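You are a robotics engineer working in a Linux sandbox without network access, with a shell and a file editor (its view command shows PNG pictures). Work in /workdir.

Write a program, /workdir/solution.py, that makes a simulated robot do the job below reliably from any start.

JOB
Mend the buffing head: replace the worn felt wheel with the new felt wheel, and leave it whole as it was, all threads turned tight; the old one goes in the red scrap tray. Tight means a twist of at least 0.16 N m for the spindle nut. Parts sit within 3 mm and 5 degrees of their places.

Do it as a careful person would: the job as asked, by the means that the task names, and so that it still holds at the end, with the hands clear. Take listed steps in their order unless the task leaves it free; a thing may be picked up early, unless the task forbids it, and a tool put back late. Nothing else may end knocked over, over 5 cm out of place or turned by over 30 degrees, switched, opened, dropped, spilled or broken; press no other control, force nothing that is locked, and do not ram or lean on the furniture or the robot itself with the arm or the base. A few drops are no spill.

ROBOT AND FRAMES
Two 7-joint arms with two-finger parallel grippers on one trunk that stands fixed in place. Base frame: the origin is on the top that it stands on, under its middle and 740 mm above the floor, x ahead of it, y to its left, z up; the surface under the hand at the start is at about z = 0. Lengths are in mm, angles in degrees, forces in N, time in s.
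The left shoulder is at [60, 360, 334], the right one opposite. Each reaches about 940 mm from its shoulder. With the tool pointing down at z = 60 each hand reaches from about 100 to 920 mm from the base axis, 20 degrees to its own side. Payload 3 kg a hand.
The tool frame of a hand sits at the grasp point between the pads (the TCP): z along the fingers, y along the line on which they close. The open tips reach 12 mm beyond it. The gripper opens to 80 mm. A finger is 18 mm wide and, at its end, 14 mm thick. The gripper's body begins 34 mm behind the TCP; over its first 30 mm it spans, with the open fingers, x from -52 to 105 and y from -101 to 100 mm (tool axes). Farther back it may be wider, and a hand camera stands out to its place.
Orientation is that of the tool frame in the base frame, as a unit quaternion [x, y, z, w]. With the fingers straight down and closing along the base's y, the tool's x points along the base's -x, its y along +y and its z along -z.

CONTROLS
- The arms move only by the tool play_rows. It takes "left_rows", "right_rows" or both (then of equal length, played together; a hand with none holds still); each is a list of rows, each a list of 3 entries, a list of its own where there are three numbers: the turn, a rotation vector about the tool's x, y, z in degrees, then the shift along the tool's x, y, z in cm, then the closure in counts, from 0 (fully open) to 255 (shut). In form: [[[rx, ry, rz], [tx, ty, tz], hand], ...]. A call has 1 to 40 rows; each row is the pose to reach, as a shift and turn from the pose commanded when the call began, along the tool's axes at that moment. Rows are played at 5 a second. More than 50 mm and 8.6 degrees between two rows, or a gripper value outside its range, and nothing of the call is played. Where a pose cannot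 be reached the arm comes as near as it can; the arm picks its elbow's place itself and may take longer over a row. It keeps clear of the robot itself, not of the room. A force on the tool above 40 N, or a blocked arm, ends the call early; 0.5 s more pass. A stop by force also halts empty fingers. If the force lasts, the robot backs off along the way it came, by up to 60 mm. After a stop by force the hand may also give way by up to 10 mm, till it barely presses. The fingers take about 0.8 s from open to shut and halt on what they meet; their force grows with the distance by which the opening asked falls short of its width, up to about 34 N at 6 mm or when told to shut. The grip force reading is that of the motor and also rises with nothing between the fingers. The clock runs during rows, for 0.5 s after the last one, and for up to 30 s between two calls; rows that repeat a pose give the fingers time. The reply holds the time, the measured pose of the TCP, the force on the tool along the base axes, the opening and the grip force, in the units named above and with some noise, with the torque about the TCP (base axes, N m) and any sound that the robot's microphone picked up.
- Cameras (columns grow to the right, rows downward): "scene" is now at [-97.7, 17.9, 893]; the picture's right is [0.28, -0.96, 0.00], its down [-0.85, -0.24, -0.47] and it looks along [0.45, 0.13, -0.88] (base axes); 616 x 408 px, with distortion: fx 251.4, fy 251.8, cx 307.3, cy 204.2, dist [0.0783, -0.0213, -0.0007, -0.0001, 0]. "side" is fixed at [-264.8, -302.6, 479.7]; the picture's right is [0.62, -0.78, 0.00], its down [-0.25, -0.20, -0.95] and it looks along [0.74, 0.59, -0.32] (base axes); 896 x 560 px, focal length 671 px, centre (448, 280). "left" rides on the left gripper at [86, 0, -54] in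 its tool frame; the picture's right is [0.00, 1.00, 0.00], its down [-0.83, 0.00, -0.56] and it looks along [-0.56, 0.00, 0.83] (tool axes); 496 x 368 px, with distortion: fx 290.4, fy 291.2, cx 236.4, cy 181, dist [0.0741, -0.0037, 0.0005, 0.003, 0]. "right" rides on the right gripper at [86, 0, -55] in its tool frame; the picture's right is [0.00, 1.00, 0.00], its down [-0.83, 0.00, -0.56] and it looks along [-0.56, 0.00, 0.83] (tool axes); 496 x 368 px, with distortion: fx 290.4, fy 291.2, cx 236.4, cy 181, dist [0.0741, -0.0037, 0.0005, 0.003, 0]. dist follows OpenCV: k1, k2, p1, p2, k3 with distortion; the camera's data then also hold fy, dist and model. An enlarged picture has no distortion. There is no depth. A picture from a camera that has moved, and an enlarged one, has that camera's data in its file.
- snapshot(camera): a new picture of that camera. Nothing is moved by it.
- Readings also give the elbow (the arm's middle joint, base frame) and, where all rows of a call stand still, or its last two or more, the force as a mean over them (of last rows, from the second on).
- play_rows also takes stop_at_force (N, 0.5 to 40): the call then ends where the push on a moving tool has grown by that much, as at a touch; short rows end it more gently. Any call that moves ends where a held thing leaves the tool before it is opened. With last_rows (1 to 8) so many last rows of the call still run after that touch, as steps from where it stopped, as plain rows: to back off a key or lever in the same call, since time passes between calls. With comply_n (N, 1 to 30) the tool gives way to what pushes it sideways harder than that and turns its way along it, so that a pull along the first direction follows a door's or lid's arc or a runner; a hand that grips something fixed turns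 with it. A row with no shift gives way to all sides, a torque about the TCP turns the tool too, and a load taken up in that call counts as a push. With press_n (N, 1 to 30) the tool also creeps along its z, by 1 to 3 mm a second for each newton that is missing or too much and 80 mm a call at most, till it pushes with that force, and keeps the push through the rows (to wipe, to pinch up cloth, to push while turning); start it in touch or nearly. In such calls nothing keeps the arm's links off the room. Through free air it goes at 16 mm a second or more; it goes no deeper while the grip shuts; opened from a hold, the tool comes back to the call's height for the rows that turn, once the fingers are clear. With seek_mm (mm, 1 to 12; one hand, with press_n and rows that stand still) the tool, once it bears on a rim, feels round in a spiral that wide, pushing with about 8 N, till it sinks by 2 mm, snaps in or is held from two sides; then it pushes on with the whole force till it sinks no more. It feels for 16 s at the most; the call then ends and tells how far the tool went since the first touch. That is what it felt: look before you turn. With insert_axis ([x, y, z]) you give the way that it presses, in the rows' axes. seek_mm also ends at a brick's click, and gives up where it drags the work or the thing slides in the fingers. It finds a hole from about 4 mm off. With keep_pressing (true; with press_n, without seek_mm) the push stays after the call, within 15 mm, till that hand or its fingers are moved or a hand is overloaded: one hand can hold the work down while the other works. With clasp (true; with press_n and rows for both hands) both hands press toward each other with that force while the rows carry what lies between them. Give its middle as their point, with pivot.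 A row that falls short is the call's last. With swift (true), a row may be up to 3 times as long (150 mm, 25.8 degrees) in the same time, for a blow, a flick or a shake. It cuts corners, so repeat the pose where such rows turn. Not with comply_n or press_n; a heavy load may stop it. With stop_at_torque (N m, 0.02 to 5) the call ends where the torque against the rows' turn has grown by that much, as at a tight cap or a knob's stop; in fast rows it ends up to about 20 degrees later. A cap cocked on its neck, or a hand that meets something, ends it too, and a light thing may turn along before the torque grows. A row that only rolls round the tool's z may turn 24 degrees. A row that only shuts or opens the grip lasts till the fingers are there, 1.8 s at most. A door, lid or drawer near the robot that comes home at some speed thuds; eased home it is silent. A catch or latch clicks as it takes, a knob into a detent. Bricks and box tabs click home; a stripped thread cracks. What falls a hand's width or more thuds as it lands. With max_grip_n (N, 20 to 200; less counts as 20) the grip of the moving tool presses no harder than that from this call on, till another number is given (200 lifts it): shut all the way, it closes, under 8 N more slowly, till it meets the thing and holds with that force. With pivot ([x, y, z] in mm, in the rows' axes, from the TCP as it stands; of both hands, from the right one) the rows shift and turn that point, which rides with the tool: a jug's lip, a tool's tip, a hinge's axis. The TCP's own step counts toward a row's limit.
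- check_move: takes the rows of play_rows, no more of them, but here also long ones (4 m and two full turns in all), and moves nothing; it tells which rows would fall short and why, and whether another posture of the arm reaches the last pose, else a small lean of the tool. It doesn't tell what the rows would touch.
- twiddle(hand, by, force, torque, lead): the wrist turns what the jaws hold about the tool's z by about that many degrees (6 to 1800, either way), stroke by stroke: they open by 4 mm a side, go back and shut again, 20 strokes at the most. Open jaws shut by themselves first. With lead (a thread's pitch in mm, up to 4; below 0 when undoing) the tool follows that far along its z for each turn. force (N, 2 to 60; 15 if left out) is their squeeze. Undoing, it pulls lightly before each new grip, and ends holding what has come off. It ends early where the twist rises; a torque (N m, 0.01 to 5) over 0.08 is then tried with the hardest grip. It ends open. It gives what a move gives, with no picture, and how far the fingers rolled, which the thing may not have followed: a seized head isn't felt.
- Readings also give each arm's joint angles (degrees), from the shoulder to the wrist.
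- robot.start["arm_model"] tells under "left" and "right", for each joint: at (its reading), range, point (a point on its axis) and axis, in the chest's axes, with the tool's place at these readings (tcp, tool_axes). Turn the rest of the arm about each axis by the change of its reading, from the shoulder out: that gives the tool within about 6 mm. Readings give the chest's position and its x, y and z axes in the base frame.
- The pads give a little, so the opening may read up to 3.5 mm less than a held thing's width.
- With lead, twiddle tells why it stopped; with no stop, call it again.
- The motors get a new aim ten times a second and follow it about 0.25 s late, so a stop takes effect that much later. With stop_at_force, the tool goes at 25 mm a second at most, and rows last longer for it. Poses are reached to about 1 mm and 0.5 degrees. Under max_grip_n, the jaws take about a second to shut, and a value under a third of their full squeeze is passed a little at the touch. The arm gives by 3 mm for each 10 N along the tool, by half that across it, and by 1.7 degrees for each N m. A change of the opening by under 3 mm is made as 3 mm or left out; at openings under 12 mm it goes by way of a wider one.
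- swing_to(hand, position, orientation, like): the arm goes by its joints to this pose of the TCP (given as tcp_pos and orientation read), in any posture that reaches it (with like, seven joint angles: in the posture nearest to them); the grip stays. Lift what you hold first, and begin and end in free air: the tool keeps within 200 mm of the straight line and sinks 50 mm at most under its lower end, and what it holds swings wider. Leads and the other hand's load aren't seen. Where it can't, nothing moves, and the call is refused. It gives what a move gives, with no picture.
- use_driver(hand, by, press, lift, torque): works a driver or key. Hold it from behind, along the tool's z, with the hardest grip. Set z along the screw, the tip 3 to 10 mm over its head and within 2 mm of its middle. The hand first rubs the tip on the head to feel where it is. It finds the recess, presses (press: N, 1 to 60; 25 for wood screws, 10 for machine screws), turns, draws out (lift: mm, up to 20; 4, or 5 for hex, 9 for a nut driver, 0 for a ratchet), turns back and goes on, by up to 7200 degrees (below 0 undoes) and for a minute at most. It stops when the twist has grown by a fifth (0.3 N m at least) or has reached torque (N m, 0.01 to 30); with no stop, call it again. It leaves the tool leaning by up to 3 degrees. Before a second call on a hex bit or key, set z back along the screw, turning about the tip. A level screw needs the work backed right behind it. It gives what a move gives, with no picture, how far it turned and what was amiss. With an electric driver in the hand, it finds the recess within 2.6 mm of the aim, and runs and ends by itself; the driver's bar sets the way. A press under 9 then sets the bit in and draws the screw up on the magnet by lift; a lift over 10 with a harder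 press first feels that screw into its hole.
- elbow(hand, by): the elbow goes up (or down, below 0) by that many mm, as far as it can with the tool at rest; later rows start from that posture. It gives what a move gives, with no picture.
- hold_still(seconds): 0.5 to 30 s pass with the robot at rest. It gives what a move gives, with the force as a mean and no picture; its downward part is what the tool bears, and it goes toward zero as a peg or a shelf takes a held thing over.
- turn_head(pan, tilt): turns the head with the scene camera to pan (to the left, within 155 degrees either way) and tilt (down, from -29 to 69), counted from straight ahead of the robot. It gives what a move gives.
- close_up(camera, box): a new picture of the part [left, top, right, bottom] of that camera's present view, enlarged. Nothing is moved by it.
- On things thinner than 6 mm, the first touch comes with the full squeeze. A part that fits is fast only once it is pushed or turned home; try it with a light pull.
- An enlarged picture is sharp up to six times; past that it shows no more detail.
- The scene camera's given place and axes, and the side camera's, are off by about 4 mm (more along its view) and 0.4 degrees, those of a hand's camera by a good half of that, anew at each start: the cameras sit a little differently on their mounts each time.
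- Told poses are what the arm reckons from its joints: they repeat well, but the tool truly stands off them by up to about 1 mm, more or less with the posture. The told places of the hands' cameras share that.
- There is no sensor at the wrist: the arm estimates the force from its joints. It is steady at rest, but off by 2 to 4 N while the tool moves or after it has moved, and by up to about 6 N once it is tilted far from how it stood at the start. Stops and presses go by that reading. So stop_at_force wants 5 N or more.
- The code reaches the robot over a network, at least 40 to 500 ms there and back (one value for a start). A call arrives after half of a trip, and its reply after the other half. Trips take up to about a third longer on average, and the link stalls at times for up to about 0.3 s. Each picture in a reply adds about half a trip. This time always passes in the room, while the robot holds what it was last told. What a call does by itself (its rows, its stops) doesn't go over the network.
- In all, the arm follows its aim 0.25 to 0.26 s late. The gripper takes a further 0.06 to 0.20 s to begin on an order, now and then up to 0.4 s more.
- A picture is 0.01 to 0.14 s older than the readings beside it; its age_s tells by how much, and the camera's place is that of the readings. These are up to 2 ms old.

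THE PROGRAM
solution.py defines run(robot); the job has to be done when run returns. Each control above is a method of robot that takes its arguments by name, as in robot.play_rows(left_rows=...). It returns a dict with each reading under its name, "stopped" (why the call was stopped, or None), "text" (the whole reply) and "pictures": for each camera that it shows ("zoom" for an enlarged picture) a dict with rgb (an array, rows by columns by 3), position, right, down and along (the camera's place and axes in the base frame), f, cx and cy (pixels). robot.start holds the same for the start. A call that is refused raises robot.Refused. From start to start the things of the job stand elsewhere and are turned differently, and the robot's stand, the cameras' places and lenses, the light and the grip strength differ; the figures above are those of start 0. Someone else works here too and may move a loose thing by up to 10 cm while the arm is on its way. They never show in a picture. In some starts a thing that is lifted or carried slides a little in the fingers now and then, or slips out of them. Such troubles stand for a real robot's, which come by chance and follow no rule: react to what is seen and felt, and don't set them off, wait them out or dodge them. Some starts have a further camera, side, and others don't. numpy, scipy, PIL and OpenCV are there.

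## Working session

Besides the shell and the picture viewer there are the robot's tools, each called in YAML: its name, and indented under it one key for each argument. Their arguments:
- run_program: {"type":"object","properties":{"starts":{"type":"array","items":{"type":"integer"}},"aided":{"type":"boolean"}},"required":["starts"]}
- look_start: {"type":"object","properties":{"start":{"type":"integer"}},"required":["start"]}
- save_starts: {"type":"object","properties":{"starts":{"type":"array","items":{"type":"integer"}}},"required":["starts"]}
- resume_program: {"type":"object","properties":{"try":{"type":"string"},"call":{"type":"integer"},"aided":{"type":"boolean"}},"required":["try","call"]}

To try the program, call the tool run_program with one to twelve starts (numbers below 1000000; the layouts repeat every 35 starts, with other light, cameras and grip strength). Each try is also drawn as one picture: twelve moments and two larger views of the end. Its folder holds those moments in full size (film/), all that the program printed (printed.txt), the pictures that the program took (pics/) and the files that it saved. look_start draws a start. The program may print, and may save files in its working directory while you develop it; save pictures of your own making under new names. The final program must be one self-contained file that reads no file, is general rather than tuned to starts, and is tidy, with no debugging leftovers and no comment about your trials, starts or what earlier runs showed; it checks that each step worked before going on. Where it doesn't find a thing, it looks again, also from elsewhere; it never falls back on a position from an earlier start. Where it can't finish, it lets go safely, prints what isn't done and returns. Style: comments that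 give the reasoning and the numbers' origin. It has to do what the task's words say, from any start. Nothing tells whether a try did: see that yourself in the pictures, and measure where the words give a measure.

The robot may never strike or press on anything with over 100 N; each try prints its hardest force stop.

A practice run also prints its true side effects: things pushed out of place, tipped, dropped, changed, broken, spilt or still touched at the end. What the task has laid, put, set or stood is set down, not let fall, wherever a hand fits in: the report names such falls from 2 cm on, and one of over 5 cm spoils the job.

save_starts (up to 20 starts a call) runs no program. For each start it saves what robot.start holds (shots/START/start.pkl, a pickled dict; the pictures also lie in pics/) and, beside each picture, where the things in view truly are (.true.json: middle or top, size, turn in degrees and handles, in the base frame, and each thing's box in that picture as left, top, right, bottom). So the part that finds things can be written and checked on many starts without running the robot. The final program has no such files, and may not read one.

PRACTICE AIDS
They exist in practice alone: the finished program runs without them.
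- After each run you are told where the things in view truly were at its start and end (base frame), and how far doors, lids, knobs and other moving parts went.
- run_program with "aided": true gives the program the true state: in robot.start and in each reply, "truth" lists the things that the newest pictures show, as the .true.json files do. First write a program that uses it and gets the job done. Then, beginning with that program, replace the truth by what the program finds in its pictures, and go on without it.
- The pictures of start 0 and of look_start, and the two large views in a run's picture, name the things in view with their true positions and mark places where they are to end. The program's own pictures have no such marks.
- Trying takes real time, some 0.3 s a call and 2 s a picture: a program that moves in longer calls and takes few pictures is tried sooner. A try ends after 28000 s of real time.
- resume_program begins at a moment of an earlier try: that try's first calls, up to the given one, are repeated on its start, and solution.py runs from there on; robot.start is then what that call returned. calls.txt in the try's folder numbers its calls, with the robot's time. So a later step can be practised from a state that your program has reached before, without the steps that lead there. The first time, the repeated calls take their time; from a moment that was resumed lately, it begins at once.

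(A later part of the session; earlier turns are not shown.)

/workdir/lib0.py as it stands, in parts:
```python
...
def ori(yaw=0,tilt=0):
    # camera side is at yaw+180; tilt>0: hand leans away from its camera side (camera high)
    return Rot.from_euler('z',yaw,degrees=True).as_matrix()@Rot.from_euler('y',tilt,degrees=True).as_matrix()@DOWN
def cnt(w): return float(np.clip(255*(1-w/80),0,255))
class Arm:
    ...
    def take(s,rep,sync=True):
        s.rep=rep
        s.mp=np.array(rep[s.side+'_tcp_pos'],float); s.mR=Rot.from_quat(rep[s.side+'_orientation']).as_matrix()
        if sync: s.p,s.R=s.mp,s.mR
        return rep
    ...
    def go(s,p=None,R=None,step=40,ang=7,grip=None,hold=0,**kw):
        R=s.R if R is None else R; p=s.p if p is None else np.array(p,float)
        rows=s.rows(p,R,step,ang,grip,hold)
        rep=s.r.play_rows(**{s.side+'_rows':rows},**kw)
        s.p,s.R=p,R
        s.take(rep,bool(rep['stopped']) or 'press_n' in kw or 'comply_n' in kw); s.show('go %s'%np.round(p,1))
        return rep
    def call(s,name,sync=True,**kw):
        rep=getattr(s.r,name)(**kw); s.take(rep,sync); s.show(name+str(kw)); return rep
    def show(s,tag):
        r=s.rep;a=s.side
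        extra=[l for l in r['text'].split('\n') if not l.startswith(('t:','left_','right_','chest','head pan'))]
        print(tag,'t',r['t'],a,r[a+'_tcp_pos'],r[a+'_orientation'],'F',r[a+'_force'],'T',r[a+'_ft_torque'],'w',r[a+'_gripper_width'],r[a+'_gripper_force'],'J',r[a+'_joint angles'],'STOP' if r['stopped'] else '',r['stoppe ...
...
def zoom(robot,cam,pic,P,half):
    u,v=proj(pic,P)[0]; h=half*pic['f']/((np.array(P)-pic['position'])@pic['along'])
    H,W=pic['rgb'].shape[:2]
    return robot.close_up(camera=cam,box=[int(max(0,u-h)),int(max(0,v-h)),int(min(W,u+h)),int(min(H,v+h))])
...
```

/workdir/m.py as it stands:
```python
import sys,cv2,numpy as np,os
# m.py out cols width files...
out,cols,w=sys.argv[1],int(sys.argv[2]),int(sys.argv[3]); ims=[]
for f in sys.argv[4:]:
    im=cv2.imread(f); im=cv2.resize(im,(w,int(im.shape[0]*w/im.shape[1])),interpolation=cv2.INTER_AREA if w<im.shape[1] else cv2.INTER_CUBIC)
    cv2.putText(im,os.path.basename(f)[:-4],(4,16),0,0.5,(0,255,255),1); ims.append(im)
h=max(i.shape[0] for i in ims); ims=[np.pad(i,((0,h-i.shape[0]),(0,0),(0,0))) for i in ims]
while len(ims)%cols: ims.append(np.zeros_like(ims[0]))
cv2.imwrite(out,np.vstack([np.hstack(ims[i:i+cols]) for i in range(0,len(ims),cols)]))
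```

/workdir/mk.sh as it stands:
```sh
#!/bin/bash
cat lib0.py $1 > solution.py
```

```bash
cd /workdir; cut -c1-900 runs/004_start0/printed.txt | grep -v "^   T"; ls runs/004_start0/pics/*.png; python3 m.py v/a.png 3 600 runs/004_start0/pics/0[0-9][1-9]*.png runs/004_start0/pics/0[1-9]0*.png
```

```text
go [400. 520. 450.] t 1.0 left [399.2, 520.4, 450.4] [0.0, 1.0, -0.001, 0.001] F [0.6, 0.3, 0.4] T [0.04, -0.01, 0.07] w 80.0 0.0 J [-10.9, -34.3, -11.2, 133.4, -6.2, 80.3, -19.2]   ["left joints allow a turn about the tool's z of: [250.0, -210.0]"]
go [365. 210. 380.] t 3.4 right [365.3, 210.0, 380.5] [-0.501, 0.865, -0.001, 0.0] F [1.0, 0.7, 0.5] T [-0.04, 0.01, 0.07] w 80.0 0.1 J [44.4, 17.1, 20.4, 89.9, -6.2, 74.3, 5.4]   ["right joints allow a turn about the tool's z of: [110.0, -220.0]"]
hold_still{'seconds': 1} t 4.9 right [365.3, 210.0, 380.4] [-0.5, 0.866, 0.0, 0.0] F [0.9, 0.7, 0.7] T [-0.04, 0.03, 0.03] w 80.0 0.0 J [44.4, 17.0, 20.4, 90.0, -6.1, 74.1, 5.5]   []
go [365. 210. 200.] t 6.5 right [364.7, 210.5, 200.4] [-0.501, 0.866, 0.0, 0.0] F [1.1, 0.4, -0.2] T [0.04, 0.17, -0.04] w 49.9 0.0 J [45.0, 26.4, 18.8, 103.8, -10.5, 51.6, 8.5]   ["right joints allow a turn about the tool's z of: [120.0, -240.0]"]
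hold_still{'seconds': 1} t 8.1 right [364.8, 210.2, 200.5] [-0.5, 0.866, 0.0, 0.0] F [1.2, 0.2, -0.4] T [0.04, 0.17, -0.02] w 49.9 0.1 J [45.0, 26.3, 18.8, 103.8, -10.5, 51.6, 8.5]   []
go [365. 210. 176.] t 9.4 right [364.9, 210.5, 175.8] [-0.5, 0.866, -0.001, -0.001] F [2.1, 0.9, 0.9] T [-0.17, 0.21, -0.03] w 49.9 0.0 J [45.3, 28.5, 18.3, 104.4, -11.4, 49.0, 9.0]   ["right joints allow a turn about the tool's z of: [120.0, -240.0]"]
hold_still{'seconds': 1} t 11.0 right [365.0, 210.4, 176.0] [-0.5, 0.866, 0.0, 0.0] F [2.1, 0.9, 0.7] T [-0.17, 0.22, -0.04] w 49.9 0.0 J [45.3, 28.5, 18.3, 104.4, -11.4, 48.9, 9.0]   []
{'stopped': None, 'text': 'taken', 'taken': '', 'truth': [{'name': 'new felt wheel', 'centre': [278.0, 64.0, 10.0], 'size': [56.0, 56.0, 20.0], 'yaw': 58.0, 'tilt': 0, 'foot_top_z': [0.0, 20.0]}, {'name': 'spacer collar', 'centre': [365.0, 210.0, 126.0], 'size': [24.0, 24.0, 16.0], 'yaw': -90.0, 'tilt': 0, 'foot_top_z': [118.0, 134.0]}, {'name': 'cotton mop', 'centre': [365.0, 210.0, 143.0], 'size': [58.0, 58.0, 18.0], 'yaw': -90.0, 'tilt': 0, 'foot_top_z': [134.0, 152.0]}, {'name': 'clamping flange', 'centre': [365.0, 210.0, 157.0], 'size': [40.0, 40.0, 9.0], 'yaw': -90.0, 'tilt': 0, 'foot_top_z': [152.0, 161.0]}, {'name': 'spindle nut', 'centre': [365.0, 210.0, 169.0], 'size': [32.0, 32.0, 15.0], 'yaw': -90.0, 'tilt': 0, 'foot_top_z': [162.0, 177.0]}, {'name': 'worn felt wheel', 'centre': [365.0, 210.0, 108.0], 'size': [56.0, 56.0, 20.0], 'yaw': -90.0, 'tilt': 0, 'foot_top_z': [98.0, 1
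twiddle{'hand': 'right', 'by': -720, 'force': 30, 'lead': -1.25} t 71.9 right [365.1, 209.8, 178.4] [0.869, 0.495, 0.005, 0.0] F [1.7, 0.3, 0.0] T [-0.01, 0.1, 0.01] w 48.4 0.0 J [18.7, 38.3, 49.6, 103.3, -35.6, 54.8, -155.7]   ['fingers rolled: -720.0', 'strokes: 6']
dict_keys(['stopped', 'text', 't', 'left_tcp_pos', 'left_orientation', 'left_force', 'left_mean force', 'left_ft_torque', 'left_gripper_width', 'left_gripper_force', 'left_joint angles', 'left_elbow', 'right_tcp_pos', 'right_orientation', 'right_force', 'right_mean force', 'right_ft_torque', 'right_gripper_width', 'right_gripper_force', 'right_joint angles', 'right_elbow', 'chest position', 'chest axes', 'head pan, tilt', 'fingers rolled', 'strokes', 'truth', 'pictures'])
twiddle{'hand': 'right', 'by': -1800, 'force': 30, 'lead': -1.25} t 148.2 right [365.0, 210.2, 182.2] [0.642, 0.767, 0.003, -0.001] F [2.1, 0.4, 0.7] T [-0.01, 0.32, 0.01] w 48.4 0.1 J [13.6, 42.5, 56.6, 102.5, -41.5, 58.2, -193.4]   ['fingers rolled: -940.0', 'strokes: 6']
runs/004_start0/pics/000_left.png
runs/004_start0/pics/000_right.png
runs/004_start0/pics/000_scene.png
runs/004_start0/pics/000_side.png
runs/004_start0/pics/007_right.png
runs/004_start0/pics/008_zoom.png
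runs/004_start0/pics/011_right.png
runs/004_start0/pics/012_zoom.png
runs/004_start0/pics/013_zoom.png
runs/004_start0/pics/016_zoom.png
runs/004_start0/pics/019_zoom.png[ WARN:0@0.119] global loadsave.cpp:275 findDecoder imread_('runs/004_start0/pics/0[1-9]0*.png'): can't open/read file: check file path/integrity
Traceback (most recent call last):
  File "/workdir/m.py", line 5, in <module>
    im=cv2.imread(f); im=cv2.resize(im,(w,int(im.shape[0]*w/im.shape[1])),interpolation=cv2.INTER_AREA if w<im.shape[1] else cv2.INTER_CUBIC)
                                              ^^^^^^^^
AttributeError: 'NoneType' object has no attribute 'shape'
```

View /workdir/v/a.png

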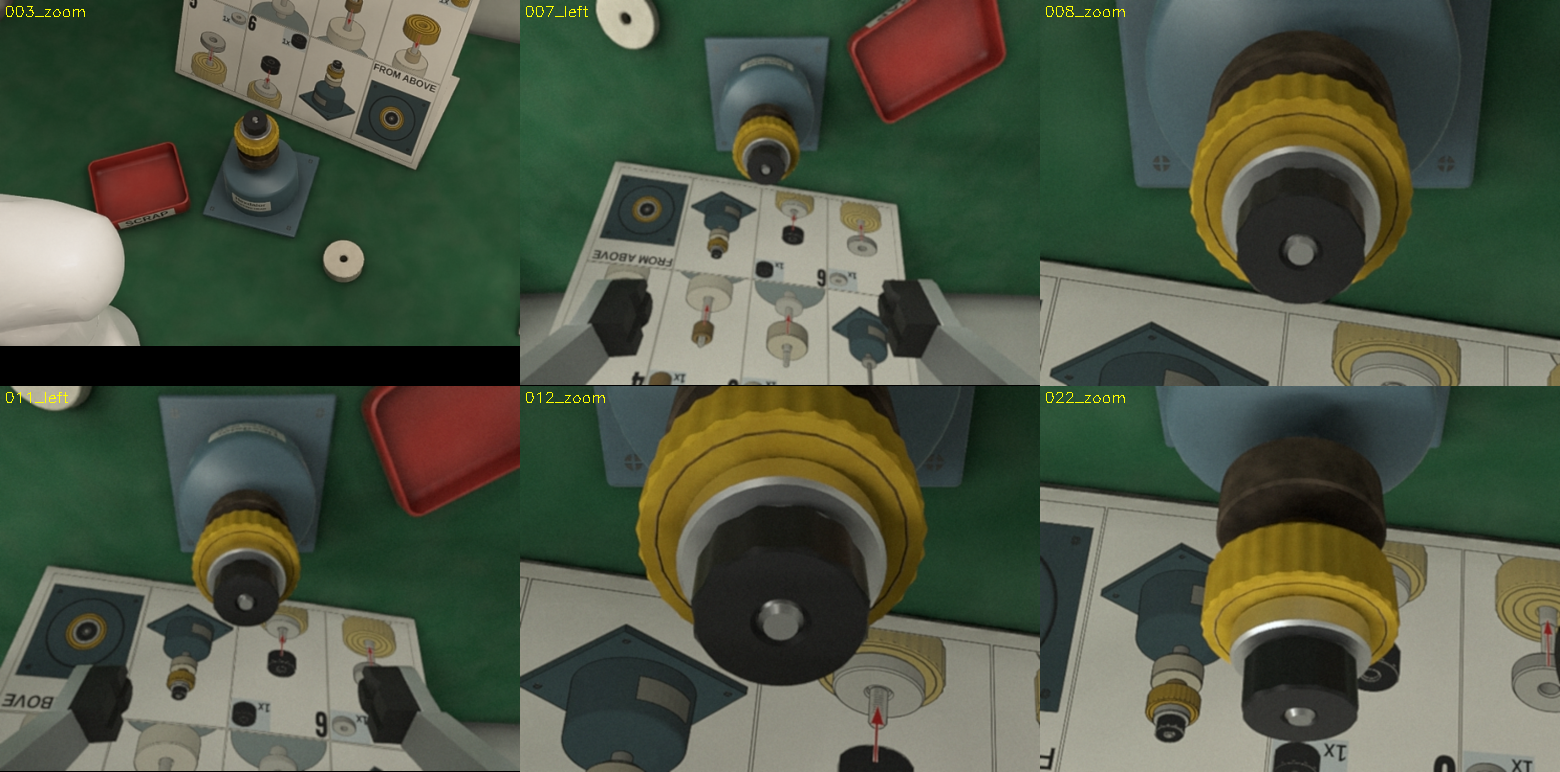

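```bash
cd /workdir; cat > last.sh <<'E'
#!/bin/bash
# last.sh cols width : montage of the newest run's pictures
D=$(ls -d runs/* | tail -1); echo $D
python3 m.py v/a.png $1 $2 $(ls $D/pics/*.png | grep -v /000_ | tail -${3:-99})
cut -c1-600 $D/printed.txt
E
chmod +x last.sh
cat > e3.py <<'E'
SIDE=dict(position=np.array([-264.8,-302.6,479.7]),right=np.array([0.6211,-0.7838,0]),down=np.array([-0.2507,-0.1986,-0.9475]),along=np.array([0.7426,0.5884,-0.3198]),f=670.8,cx=448,cy=280,rgb=np.zeros((560,896,3)))
def tr(r,name):
    for x in r['truth']:
        if x['name']==name: print('   T',x['name'],x.get('centre'),x.get('yaw'),x.get('tilt'))
def run(robot):
    R=Arm(robot,'right')
    for k in range(5):
        r=R.call('twiddle',hand='right',by=-1800,force=30,lead=-1.25)
        tr(zoom(robot,'side',SIDE,[365,210,180],50),'spindle nut')
        if r['right_gripper_force']>5: break
    R.grip=255
    R.go(R.p+[0,0,30],step=5)
    tr(zoom(robot,'side',SIDE,[365,210,180],50),'spindle nut')
    p=robot.snapshot(camera='right')['pictures']['right']
    zoom(robot,'right',p,[365,210,190],35)
E
./mk.sh e3.py; cat runs/004_start0/calls.txt; python3 m.py v/b.png 3 600 $(ls runs/004_start0/pics/*.png | grep -v /000_)
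```

```text
1 1.0 s play_rows
2 3.4 s play_rows
3 4.9 s hold_still
4 6.5 s play_rows
5 8.1 s hold_still
6 8.1 s snapshot
7 8.2 s close_up
8 9.4 s play_rows
9 11.0 s hold_still
10 11.0 s snapshot
11 11.1 s close_up
12 11.2 s close_up
13 71.9 s twiddle
14 72.0 s close_up
15 148.2 s twiddle
16 148.2 s close_up
```

resume_program:
  try: "004_start0"
  call: 15
  aided: true

```text
start 0: the program ran to its end; ended at 196 s after 6 calls; force stops 0; side effects: buff nut is still touched; picture: runs/005_start0/film.png
truly, at the start (base frame, mm): new felt wheel middle [278.0, 64.0, 10.0], turned 58.0 degrees; spacer collar middle [365.0, 210.0, 126.0], turned -90.0 degrees; cotton mop middle [365.0, 210.0, 143.0], turned -90.0 degrees; clamping flange middle [365.0, 210.0, 157.0], turned -90.0 degrees; spindle nut middle [365.0, 210.0, 169.0], turned -90.0 degrees; worn felt wheel middle [365.0, 210.0, 108.0], turned -90.0 degrees; red scrap tray top [309.0, 380.0, 4.0], turned -57.0 degrees; buffing head leaflet middle [586.0, 186.0, 133.0], turned -100.0 degrees
truly, at the end (base frame, mm): new felt wheel middle [278.0, 64.0, 10.0], turned 58.0 degrees; spacer collar middle [365.0, 210.0, 126.0], turned -90.0 degrees; cotton mop middle [365.0, 210.0, 143.0], turned -90.0 degrees; clamping flange middle [365.0, 210.0, 157.0], turned -90.0 degrees; spindle nut middle [364.0, 210.0, 211.0], turned -48.0 degrees; worn felt wheel middle [365.0, 210.0, 108.0], turned -90.0 degrees; red scrap tray top [309.0, 380.0, 4.0], turned -57.0 degrees; buffing head leaflet middle [586.0, 186.0, 133.0], turned -100.0 degrees; red scrap tray middle [309.0, 380.0, 15.0], turned -57.0 degrees; display cradle middle [85.0, 115.0, 11.0], turned -85.0 degrees
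twiddle{'hand': 'right', 'by': -1800, 'force': 30, 'lead': -1.25} t 194.0 right [364.5, 209.2, 189.2] [0.64, 0.768, 0.002, -0.004] F [3.1, 0.4, -1.4] T [-0.01, 0.22, 0.0] w 31.2 30.7 J [12.9, 42.0, 57.5, 102.6, -40.9, 58.7, -194.1] STOP it has come off its thread and is still held ['fingers rolled: -540.0', 'strokes: 4', 'stopped: it has come off its thread and is still held']
   T spindle nut [364.0, 210.0, 182.0] -48.0 1
go [364.5 209.2 219.2] t 196.1 right [364.6, 208.9, 218.6] [0.64, 0.768, 0.002, -0.003] F [1.1, 1.4, -0.6] T [0.01, 0.13, -0.05] w 31.2 29.8 J [11.5, 39.7, 59.7, 101.9, -38.6, 61.3, -195.3]   ["right joints allow a turn about the tool's z of: [340.0, -20.0]"]
   T spindle nut [364.0, 210.0, 211.0] -48.0 1
```

View /workdir/v/b.png

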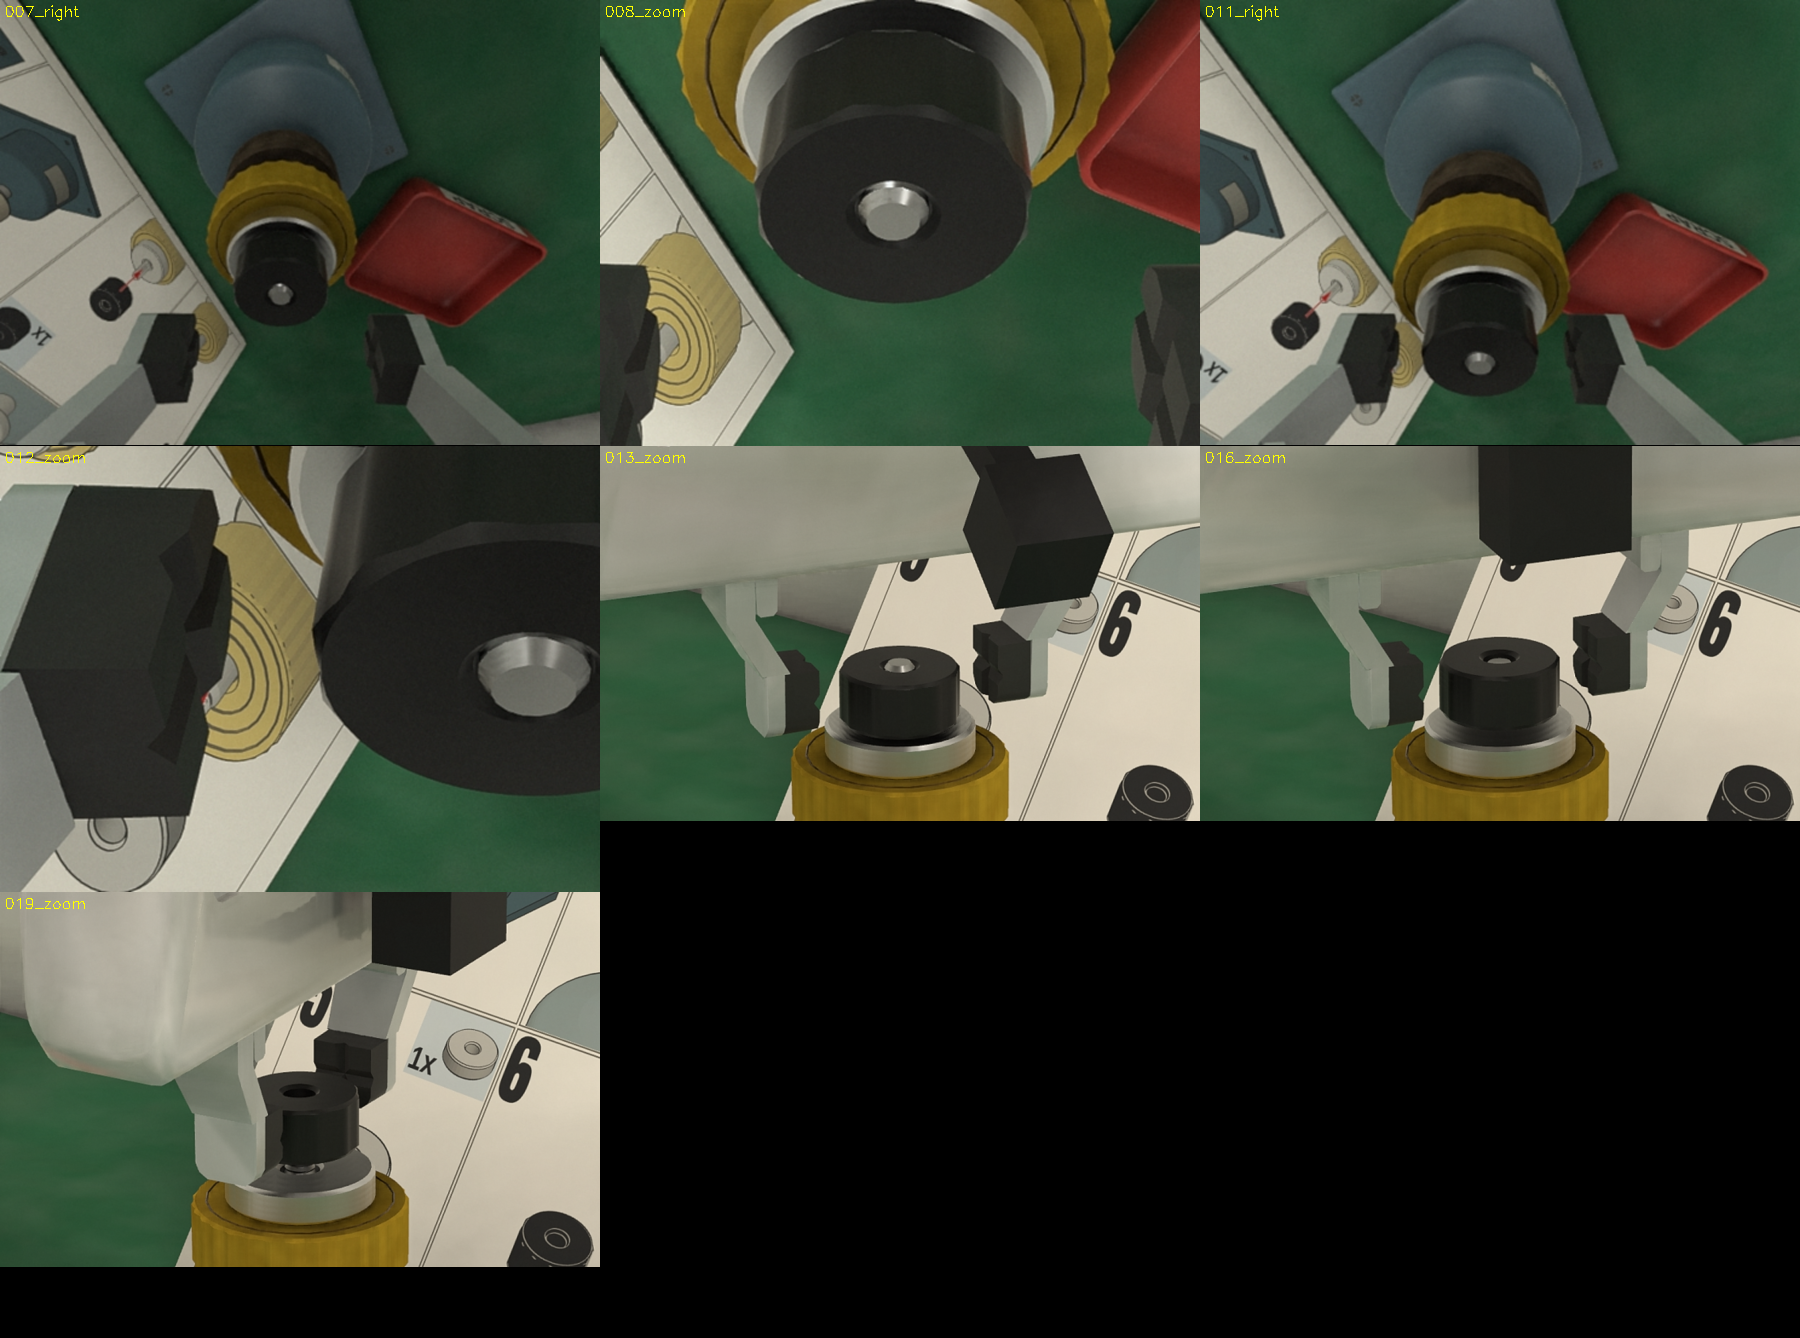

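```bash
cd /workdir; cat runs/005_start0/calls.txt | tail -7; cat >> lib0.py <<'E'
SIDE=dict(position=np.array([-264.8,-302.6,479.7]),right=np.array([0.6211,-0.7838,0]),down=np.array([-0.2507,-0.1986,-0.9475]),along=np.array([0.7426,0.5884,-0.3198]),f=670.8,cx=448,cy=280,rgb=np.zeros((560,896,3)))
def tr(r,name):
    for x in r.get('truth',[]):
        if x['name']==name: print('   T',x['name'],x.get('centre'),x.get('yaw'),x.get('tilt'))
def hz(robot,A,P,half):
    pic=dict(position=A.mp+A.mR@[86,0,-54.5],right=A.mR@[0,1,0],down=A.mR@[-.827,0,-.562],along=A.mR@[-.562,0,.827],f=290.4,cx=236.4,cy=181,rgb=np.zeros((368,496,3)))
    return zoom(robot,A.side,pic,P,half)
E
cat > e4.py <<'E'
def run(robot):
    L=Arm(robot,'left'); R=Arm(robot,'right'); R.grip=255
    S=np.array([365,210,0.]); Z=np.array([0,0,1.])
    R.go(S+230*Z,ori(60))
    def park(A,xy,z,w,name):
        A.go([*xy,A.p[2]]); tr(hz(robot,A,A.p,40),name)
        A.go([*xy,z+10]); A.go([*xy,z-2],step=3,stop_at_force=6)
        A.go(grip=cnt(w),hold=2); A.go([*xy,70]); tr(hz(robot,A,[*xy,10],40),name)
        A.go([*xy,230])
    park(R,[420,-60],15,55,'spindle nut')
    for name,z,d,xy,zt in (('clamping flange',165.5,40,[330,-70],13.5),('cotton mop',149,58,[230,-60],15)):
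        R.go(S+230*Z,grip=cnt(min(80,d+20)))
        hz(robot,R,S+165*Z,35)
        R.go(S+z*Z,step=20); R.go(grip=255)
        R.go(S+(z+50)*Z,step=8)
        R.go(S+230*Z)
        park(R,xy,zt,min(80,d+20),name)
    R.go([400,-250,350])
    T=ori(-70,38); f=np.array([np.cos(np.radians(110)),np.sin(np.radians(110)),0])
    L.go([400,300,380],ori(-70,0)); L.go(S+[0,0,300],T,grip=cnt(50))
    L.go(S+210*Z); hz(robot,L,S+177*Z,30); robot.snapshot(camera='left')
    zoom(robot,'side',SIDE,[365,210,150],60)
    L.go(S+135*Z-2*f,step=5,stop_at_force=8)
    zoom(robot,'side',SIDE,[365,210,150],60)
    L.go(grip=255); hz(robot,L,L.p,40)
    L.go(L.p+80*Z,step=8)
    park(L,[190,130],17,50,'spacer collar')
    L.go(S+210*Z,grip=0)
    L.go(S+113*Z-2*f,step=5,stop_at_force=8)
    zoom(robot,'side',SIDE,[365,210,150],60)
    L.go(grip=255); tr(hz(robot,L,L.p,40),'worn felt wheel')
    L.go(L.p+100*Z,step=8)
    zoom(robot,'side',SIDE,[365,210,150],60)
    tr(hz(robot,L,L.p,40),'worn felt wheel')
E
./mk.sh e4.py
```

```text
15 148.2 s twiddle
16 194.0 s twiddle
17 194.2 s close_up
18 196.1 s play_rows
19 196.2 s close_up
20 196.3 s snapshot
21 196.3 s close_up
```

resume_program:
  try: "005_start0"
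  call: 18
  aided: true

```text
start 0: the program crashed; ended at 199 s after 3 calls; force stops 0; side effects: buff nut is still touched; picture: runs/006_start0/film.png
truly, at the start (base frame, mm): new felt wheel middle [278.0, 64.0, 10.0], turned 58.0 degrees; spacer collar middle [365.0, 210.0, 126.0], turned -90.0 degrees; cotton mop middle [365.0, 210.0, 143.0], turned -90.0 degrees; clamping flange middle [365.0, 210.0, 157.0], turned -90.0 degrees; spindle nut middle [365.0, 210.0, 169.0], turned -90.0 degrees; worn felt wheel middle [365.0, 210.0, 108.0], turned -90.0 degrees; red scrap tray top [309.0, 380.0, 4.0], turned -57.0 degrees; buffing head leaflet middle [586.0, 186.0, 133.0], turned -100.0 degrees
truly, at the end (base frame, mm): new felt wheel middle [278.0, 64.0, 10.0], turned 58.0 degrees; spacer collar middle [365.0, 210.0, 126.0], turned -90.0 degrees; cotton mop middle [365.0, 210.0, 143.0], turned -90.0 degrees; clamping flange middle [365.0, 210.0, 157.0], turned -90.0 degrees; spindle nut middle [191.0, 238.0, 214.0], turned -19.0 degrees; worn felt wheel middle [365.0, 210.0, 108.0], turned -90.0 degrees; red scrap tray top [309.0, 380.0, 4.0], turned -57.0 degrees; display cradle middle [85.0, 115.0, 11.0], turned -85.0 degrees; red scrap tray middle [309.0, 380.0, 15.0], turned -57.0 degrees; buffing head leaflet middle [586.0, 186.0, 133.0], turned -100.0 degrees
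go [365. 210. 230.] t 197.8 right [365.9, 209.1, 221.3] [0.43, 0.903, 0.002, -0.002] F [1.3, 0.6, -0.7] T [-0.01, 0.08, -0.07] w 31.2 30.0 J [2.1, 85.3, 98.0, 97.7, -84.2, 97.0, -208.6]   ['right hand out of reach, approached as far as the arm can: row 5 (row 5: joint 7 at its end (1 is at the shoulder); short by 1.0 mm and 6.0 degrees)', "right joints allow a turn about the tool's z of: [330.0, 0.0]"]
go [420. -60. 230.] t 199.3 right [191.9, 237.4, 221.5] [0.427, 0.904, 0.002, -0.002] F [1.8, -0.1, -0.4] T [0.08, 0.15, 0.05] w 31.2 29.5 J [12.0, 81.0, 96.0, 106.0, -79.7, 93.0, -190.7]   ['right hand out of reach, approached as far as the arm can: row 5 (row 5: the arm would meet the other arm; short by 22.0 mm and 0.0 degrees)', "right joints allow a turn about the tool's z of: [0.0, 0.0]"]
Traceback (most recent call last):
  File "solution.py", line 67, in run
    park(R,[420,-60],15,55,'spindle nut')
    ~~~~^^^^^^^^^^^^^^^^^^^^^^^^^^^^^^^^^
  File "solution.py", line 63, in park
    A.go([*xy,A.p[2]]); tr(hz(robot,A,A.p,40),name)
                           ~~^^^^^^^^^^^^^^^^
  File "solution.py", line 57, in hz
    return zoom(robot,A.side,pic,P,half)
  File "solution.py", line 46, in zoom
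    return robot.close_up(camera=cam,box=[int(max(0,u-h)),int(max(0,v-h)),int(min(W,u+h)),int(min(H,v+h))])
           ~~~~~~~~~~~~~~^^^^^^^^^^^^^^^^^^^^^^^^^^^^^^^^^^^^^^^^^^^^^^^^^^^^^^^^^^^^^^^^^^^^^^^^^^^^^^^^^^
Refused: 492 is not a number from 0 to 368
```

```bash
cd /workdir; cat >> lib0.py <<'E'
class Kin:
    def __init__(s,start,side):
        m=start['arm_model'][side]; s.at=np.array(m['at']); s.rng=np.array(m['range'])
        C=np.array(start['chest axes']).T; c=np.array(start['chest position'])
        s.pt=np.array(m['point'])@C.T+c; s.ax=np.array(m['axis'])@C.T; s.ax/=np.linalg.norm(s.ax,axis=1)[:,None]
        s.tcp=C@np.array(m['tcp'])+c; s.R0=Rot.from_matrix(C@np.array(m['tool_axes']).T).as_matrix()
    def fk(s,q):
        Rs=Rot.from_rotvec(s.ax*(np.array(q)-s.at)[:,None],degrees=True).as_matrix()
        R=np.eye(3); t=np.zeros(3); P=[];A=[]
        for i in range(7):
            P.append(R@s.pt[i]+t); A.append(R@s.ax[i])
            t=t+R@(s.pt[i]-Rs[i]@s.pt[i]); R=R@Rs[i]
        return R@s.tcp+t,R@s.R0,np.array(P),np.array(A)
    def ik(s,p,R,q0,it=60):
        q=np.array(q0,float)
        for k in range(it):
            pp,RR,P,A=s.fk(q)
            e=np.r_[(p-pp)/300,Rot.from_matrix(R@RR.T).as_rotvec()]
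            J=np.vstack([np.cross(A,pp-P).T/300,A.T])
            Ji=J.T@np.linalg.inv(J@J.T+1e-3*np.eye(6))
            n=np.zeros(7); n[2]=-0.5*np.radians(q[2]) if k<it-15 else 0
            dq=np.degrees(Ji@e+(np.eye(7)-Ji@J)@n); dq*=min(1,20/max(1e-9,np.abs(dq).max()))
            q=np.clip(q+dq,s.rng[:,0],s.rng[:,1])
        return q,np.linalg.norm(e)*300
E
cat > k1.py <<'E'
from lib0 import *
d=pickle.load(open('shots/0/start.pkl','rb'))
K={s:Kin(d,s) for s in('left','right')}
np.set_printoptions(precision=1,suppress=True)
print(K['right'].fk([2.1, 85.3, 98.0, 97.7, -84.2, 97.0, -208.6])[0],K['left'].fk([-18.4, -98.7, 69.4, 173.8, 71.8, 95.1, -12.4])[0])
for side,p,t in(('left',[365,210,113],38),('left',[265,260,113],38),('left',[221,274,20],20),('left',[309,380,20],0),('right',[365,210,113],38),('right',[365,210,176],0)):
    print(side,p,t)
    for yaw in range(-180,180,30):
        best=min((K[side].ik(np.array(p,float),ori(yaw,t),np.r_[K[side].at[:6],j7]) for j7 in(-150,-45,60)),key=lambda x:round(x[1],0))
        print('  ',yaw,best[0],round(best[1],1))
E
python3 k1.py
```

```text
[366.  209.  221.6] [270.5 209.5 217.2]
left [365, 210, 113] 38
   -180 [-59.4 -51.2  98.4 174.  -31.1 -33.  -94.4] 33.6
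   -150 [ 32.9  -4.6   0.  165.  -89.9  33.2 -33. ] 0.0
   -120 [ 38.7  -0.2   0.  158.8 -58.4  45.6 -30.3] 0.0
   -90 [ 38.3   5.2   0.  150.4 -35.6  56.  -23.1] 0.0
   -60 [ 33.7   9.3   0.  143.4 -17.8  63.4 -13.1] 0.0
   -30 [ 27.1  11.1   0.  140.3  -2.   66.5  -1.5] 0.0
   0 [ 20.2  10.    0.  142.2  13.6  64.6  10.3] 0.0
   30 [ 14.9   6.4   0.  148.3  30.8  58.2  20.8] 0.0
   60 [ 13.2   1.2   0.  156.7  52.   48.5  28.8] 0.0
   90 [ 17.4  -3.8   0.  163.9  80.9  36.5  33. ] 0.0
   120 [ 25.7  -5.4   0.  165.4 121.   23.9  28.4] 0.0
   150 [  19.9   14.     2.3  174.    -5.4  -33.  -183.1] 76.3
left [265, 260, 113] 38
   -180 [-15.8 -40.4 101.7 174.  164.    5.2 104.3] 13.1
   -150 [ 47.6 -59.5 -12.6 174.  -69.3  50.3 -58.4] 275.8
   -120 [ 45.6 -16.5  -1.  174.  -55.8  46.5 -26.2] 35.8
   -90 [ 42.4  -9.4   0.  169.2 -34.5  53.4 -18.5] 0.0
   -60 [ 35.7  -5.1   0.  163.5 -17.3  58.3 -10.3] 0.0
   -30 [ 27.2  -3.3   0.  161.   -2.   60.3  -1.2] 0.0
   0 [ 18.4  -4.3   0.  162.5  13.1  59.1   7.9] 0.0
   30 [ 11.   -8.    0.  167.4  29.6  55.   16.4] 0.0
   60 [  7.  -14.2   0.3 174.   49.5  48.4  24.1] 9.6
   90 [  7.1 -27.8   4.1 174.   73.3  41.2  35.6] 130.6
   120 [164.  -99.   78.4 174.   48.5 162.4 -54.5] 417.0
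   150 [164.  -99.   51.2 174.   25.8 163.4 -37.1] 369.2
left [221, 274, 20] 20
   -180 [-53.3 -33.8 131.3 171.5 164.   18.3  98.7] 2.9
   -150 [-67.7 -32.4 139.3 164.3 164.    4.6 119. ] 11.8
   -120 [ 113.1  -45.8 -109.9  174.  -111.4   64.7   -8. ] 39.5
   -90 [ 23.1   9.3   0.  174.  -76.2  18.9   9.9] 2.0
   -60 [ 21.6   8.8   0.7 174.  -46.9  16.8   9.7] 19.9
   -30 [ 27.    7.8   0.4 174.   -3.8  14.6   1.2] 43.1
   0 [ 34.5   8.7  -0.8 174.   42.7  16.5  -9.4] 23.1
   30 [ 33.3   9.3  -0.1 174.   72.7  18.7 -10. ] 3.7
   60 [ 31.4   9.5  -0.  173.5  99.6  20.3  -8.7] 0.0
   90 [ 29.6   9.5  -0.  173.3 125.9  21.5  -6.7] 0.0
   120 [164.   -0.5 164.  174.  148.8  21.8 -20.7] 309.6
   150 [-37.3 -40.5 126.4 174.  157.8  36.2  88.1] 64.2
left [309, 380, 20] 0
   -180 [  -4.6   13.9   -0.   174.    -0.1  -11.3 -184.6] 40.1
   -150 [  -4.6   13.9   -0.   174.    -0.   -11.3 -154.6] 40.0
   -120 [  -4.6   13.9    0.   174.    -0.   -11.3 -124.6] 40.0
   -90 [ -4.6  13.9   0.  174.    0.  -11.3 -94.6] 40.0
   -60 [ -4.6  13.9   0.1 174.    0.1 -11.3 -64.6] 40.0
   -30 [ -4.7  13.9   0.1 174.    0.1 -11.3 -34.7] 40.0
   0 [ -4.7  13.9   0.1 174.    0.1 -11.3  -4.7] 40.0
   30 [ -4.7  13.9   0.2 174.    0.2 -11.3  25.3] 40.0
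   60 [ -4.7  13.9   0.1 174.    0.1 -11.3  55.3] 40.0
   90 [  31.8   26.6  -50.3  167.1  -76.9  -20.7 -209. ] 1.4
   120 [  15.7   17.6  -32.1  173.7  -46.9  -12.7 -209. ] 0.2
   150 [-21.2  16.2  26.1 174.   35.8 -12.1 118.8] 14.5
right [365, 210, 113] 38
   -180 [ 66.8  32.1  -0.  110.6 -63.3  39.3 -61.5] 0.0
   -150 [ 60.1  30.4  -0.  114.8 -87.8  18.  -67.8] 0.0
   -120 [  64.2   32.9   -1.4  127.     4.2  -18.  -181.1] 0.0
   -90 [  17.2   42.8   36.7  121.8  -41.6   -6.2 -187.5] 0.0
   -60 [ 57.6  31.6   0.  111.7  66.1  36.7  62.5] 0.0
   -30 [53.6 37.6  0.  99.6 46.2 57.9 52.9] 0.0
   0 [53.5 46.6  0.  81.8 30.4 78.3 40.1] 0.0
   30 [56.6 56.6 -0.  62.3 16.1 95.8 23.2] 0.0
   60 [ 61.5  62.9  -0.   50.1   1.  105.    1.4] 0.0
   90 [ 66.6  57.7  -0.   60.1 -14.3  97.6 -20.8] 0.0
   120 [ 69.9  47.8   0.   79.4 -28.6  80.7 -38.2] 0.0
   150 [ 70.3  38.5   0.   97.6 -44.1  60.5 -51.5] 0.0
right [365, 210, 176] 0
   -180 [  61.9   27.1    0.   104.7    0.    48.2 -118.2] 0.0
   -150 [  61.9   27.1    0.   104.7    0.    48.2 -148.2] 0.0
   -120 [  61.9   27.1    0.   104.7    0.    48.2 -178.2] 0.0
   -90 [  61.9   27.1    0.   104.7    0.    48.2 -208.2] 0.0
   -60 [ 66.6  27.2  -5.2 104.7   3.2  48.2 119. ] 4.5
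   -30 [ 61.9  27.1  -0.  104.7   0.   48.2  91.8] 0.0
   0 [ 61.9  27.1   0.  104.7   0.   48.2  61.8] 0.0
   30 [ 61.9  27.1  -0.  104.7   0.   48.2  31.8] 0.0
   60 [ 61.9  27.1  -0.  104.7   0.   48.2   1.8] 0.0
   90 [ 61.9  27.1   0.  104.7   0.   48.2 -28.2] 0.0
   120 [ 61.9  27.1   0.  104.7   0.   48.2 -58.2] 0.0
   150 [ 61.9  27.1   0.  104.7   0.   48.2 -88.2] 0.0
```

```bash
cd /workdir; cat >> lib0.py <<'E'
START=pickle.load(open('/workdir/shots/0/start.pkl','rb')) if False else None
def swing(A,p,R,like):
    r=A.r.swing_to(hand=A.side,position=list(map(float,p)),orientation=Rot.from_matrix(R).as_quat().tolist(),like=like)
    A.take(r); A.show('swing %s'%np.round(p,1))
    return r
E
sed -i '/^START=/d' lib0.py
python3 - <<'E'
s=open('/workdir/e4.py').read()
s=s.replace("R.go(S+230*Z,ori(60))","swing(R,S+240*Z,ori(60),[62,27,0,104,0,48,2]); R.go(S+230*Z,ori(60))")
s=s.replace("L.go([400,300,380],ori(-70,0)); L.go(S+[0,0,300],T,grip=cnt(50))","swing(L,S+[0,0,300],T,[35,-30,0,145,-25,80,-15]); L.go(S+[0,0,290],T,grip=cnt(50))")
s=s.replace("park(L,[190,130]","park(L,[350,60]")
open('/workdir/e4.py','w').write(s)
E
./mk.sh e4.py
```

```text
(no output)
```

resume_program:
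  try: "005_start0"
  call: 18
  aided: true

```text
start 0: the program ran to its end; ended at 284 s after 66 calls; force stops 1, the hardest at 47 N; side effects: buff worn is still touched; picture: runs/007_start0/film.png
truly, at the start (base frame, mm): new felt wheel middle [278.0, 64.0, 10.0], turned 58.0 degrees; spacer collar middle [365.0, 210.0, 126.0], turned -90.0 degrees; cotton mop middle [365.0, 210.0, 143.0], turned -90.0 degrees; clamping flange middle [365.0, 210.0, 157.0], turned -90.0 degrees; spindle nut middle [365.0, 210.0, 169.0], turned -90.0 degrees; worn felt wheel middle [365.0, 210.0, 108.0], turned -90.0 degrees; red scrap tray top [309.0, 380.0, 4.0], turned -57.0 degrees; buffing head leaflet middle [586.0, 186.0, 133.0], turned -100.0 degrees
truly, at the end (base frame, mm): new felt wheel middle [278.0, 64.0, 10.0], turned 58.0 degrees; spacer collar middle [350.0, 62.0, 8.0], turned -88.0 degrees; cotton mop middle [230.0, -60.0, 9.0], turned -90.0 degrees; clamping flange middle [330.0, -69.0, 5.0], turned -90.0 degrees; spindle nut middle [416.0, -66.0, 8.0], turned 94.0 degrees; worn felt wheel middle [364.0, 210.0, 208.0], turned -89.0 degrees; red scrap tray top [309.0, 380.0, 4.0], turned -57.0 degrees; buffing head leaflet middle [586.0, 186.0, 133.0], turned -100.0 degrees; red scrap tray middle [309.0, 380.0, 15.0], turned -57.0 degrees; brown sunglass front middle [429.0, -265.0, 24.0], turned -90.0 degrees; black sunglass front middle [355.0, -265.0, 24.0], turned -90.0 degrees; front rest middle [355.0, -265.0, 9.0], turned -90.0 degrees; red sunglass front middle [282.0, -265.0, 24.0], turned -90.0 degrees; display cradle middle [85.0, 115.0, 11.0], turned -85.0 degrees; sunglasses leaflet middle [629.0, -480.0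, 133.0], turned -90.0 degrees
ng as the tool got ["left joints allow a turn about the tool's z of: [230.0, -160.0]", 'stops so far: 1, the hardest at 47 N', "stopped in row 4 (left hand): the force on the tool changed by as much as was asked; the commanded pose now lies on the row's line, as far along as the tool got"]
go [350.4  60.1  18.2] t 270.2 left [350.4, 60.1, 18.2] [0.545, 0.773, 0.188, -0.266] F [2.7, 2.4, -1.5] T [-0.1, 0.43, 0.37] w 49.5 0.0 J [39.5, 33.3, 10.6, 123.8, -20.5, 61.8, -4.1]   ["left joints allow a turn about the tool's z of: [230.0, -160.0]", 'stops so far: 1, the hardest at 47 N']
go [350.  60.  70.] t 271.2 left [349.5, 60.3, 69.6] [0.545, 0.773, 0.187, -0.265] F [2.6, 3.2, -0.9] T [-0.28, 0.4, 0.22] w 49.5 0.0 J [38.6, 25.9, 12.0, 125.9, -18.4, 66.6, -6.1]   ["left joints allow a turn about the tool's z of: [230.0, -130.0]", 'stops so far: 1, the hardest at 47 N']
   T spacer collar [350.0, 62.0, 8.0] -88.0 0
go [350.  60. 230.] t 272.7 left [349.1, 61.2, 230.0] [0.546, 0.773, 0.186, -0.265] F [2.0, 2.7, -1.7] T [-0.14, 0.37, 0.3] w 49.5 0.0 J [37.1, 7.3, 14.6, 124.3, -12.9, 85.4, -12.9]   ["left joints allow a turn about the tool's z of: [190.0, -130.0]", 'stops so far: 1, the hardest at 47 N']
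go [365. 210. 210.] t 274.2 left [363.6, 210.7, 209.3] [0.545, 0.773, 0.186, -0.266] F [2.1, 1.4, -2.0] T [-0.12, 0.2, 0.31] w 79.6 0.0 J [29.0, -5.7, 7.8, 144.3, -19.9, 75.0, -22.8]   ["left joints allow a turn about the tool's z of: [180.0, -140.0]", 'stops so far: 1, the hardest at 47 N']
go [365.7 208.1 113. ] t 278.8 left [364.8, 208.5, 112.3] [0.545, 0.773, 0.188, -0.266] F [1.7, 3.7, -1.6] T [-0.25, 0.41, 0.33] w 79.6 0.1 J [28.3, 8.4, 7.4, 145.3, -24.5, 61.6, -15.9]   ["left joints allow a turn about the tool's z of: [190.0, -130.0]", 'stops so far: 1, the hardest at 47 N']
go [365.7 208.1 113. ] t 280.5 left [365.0, 208.6, 112.3] [0.545, 0.773, 0.187, -0.265] F [1.9, 3.4, -1.6] T [-0.21, 0.41, 0.31] w 54.2 33.7 J [28.2, 8.4, 7.4, 145.3, -24.5, 61.6, -15.9]   ["left joints allow a turn about the tool's z of: [190.0, -130.0]", 'stops so far: 1, the hardest at 47 N']
   T worn felt wheel [365.0, 210.0, 108.0] -89.0 0
go [365.7 208.1 213. ] t 283.9 left [364.8, 208.9, 212.7] [0.545, 0.773, 0.187, -0.265] F [2.8, 2.5, -1.9] T [-0.18, 0.36, 0.29] w 54.2 33.8 J [28.5, -5.8, 8.5, 143.9, -19.7, 75.5, -23.0]   ["left joints allow a turn about the tool's z of: [180.0, -140.0]", 'stops so far: 1, the hardest at 47 N']
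   T worn felt wheel [364.0, 210.0, 208.0] -89.0 0
```

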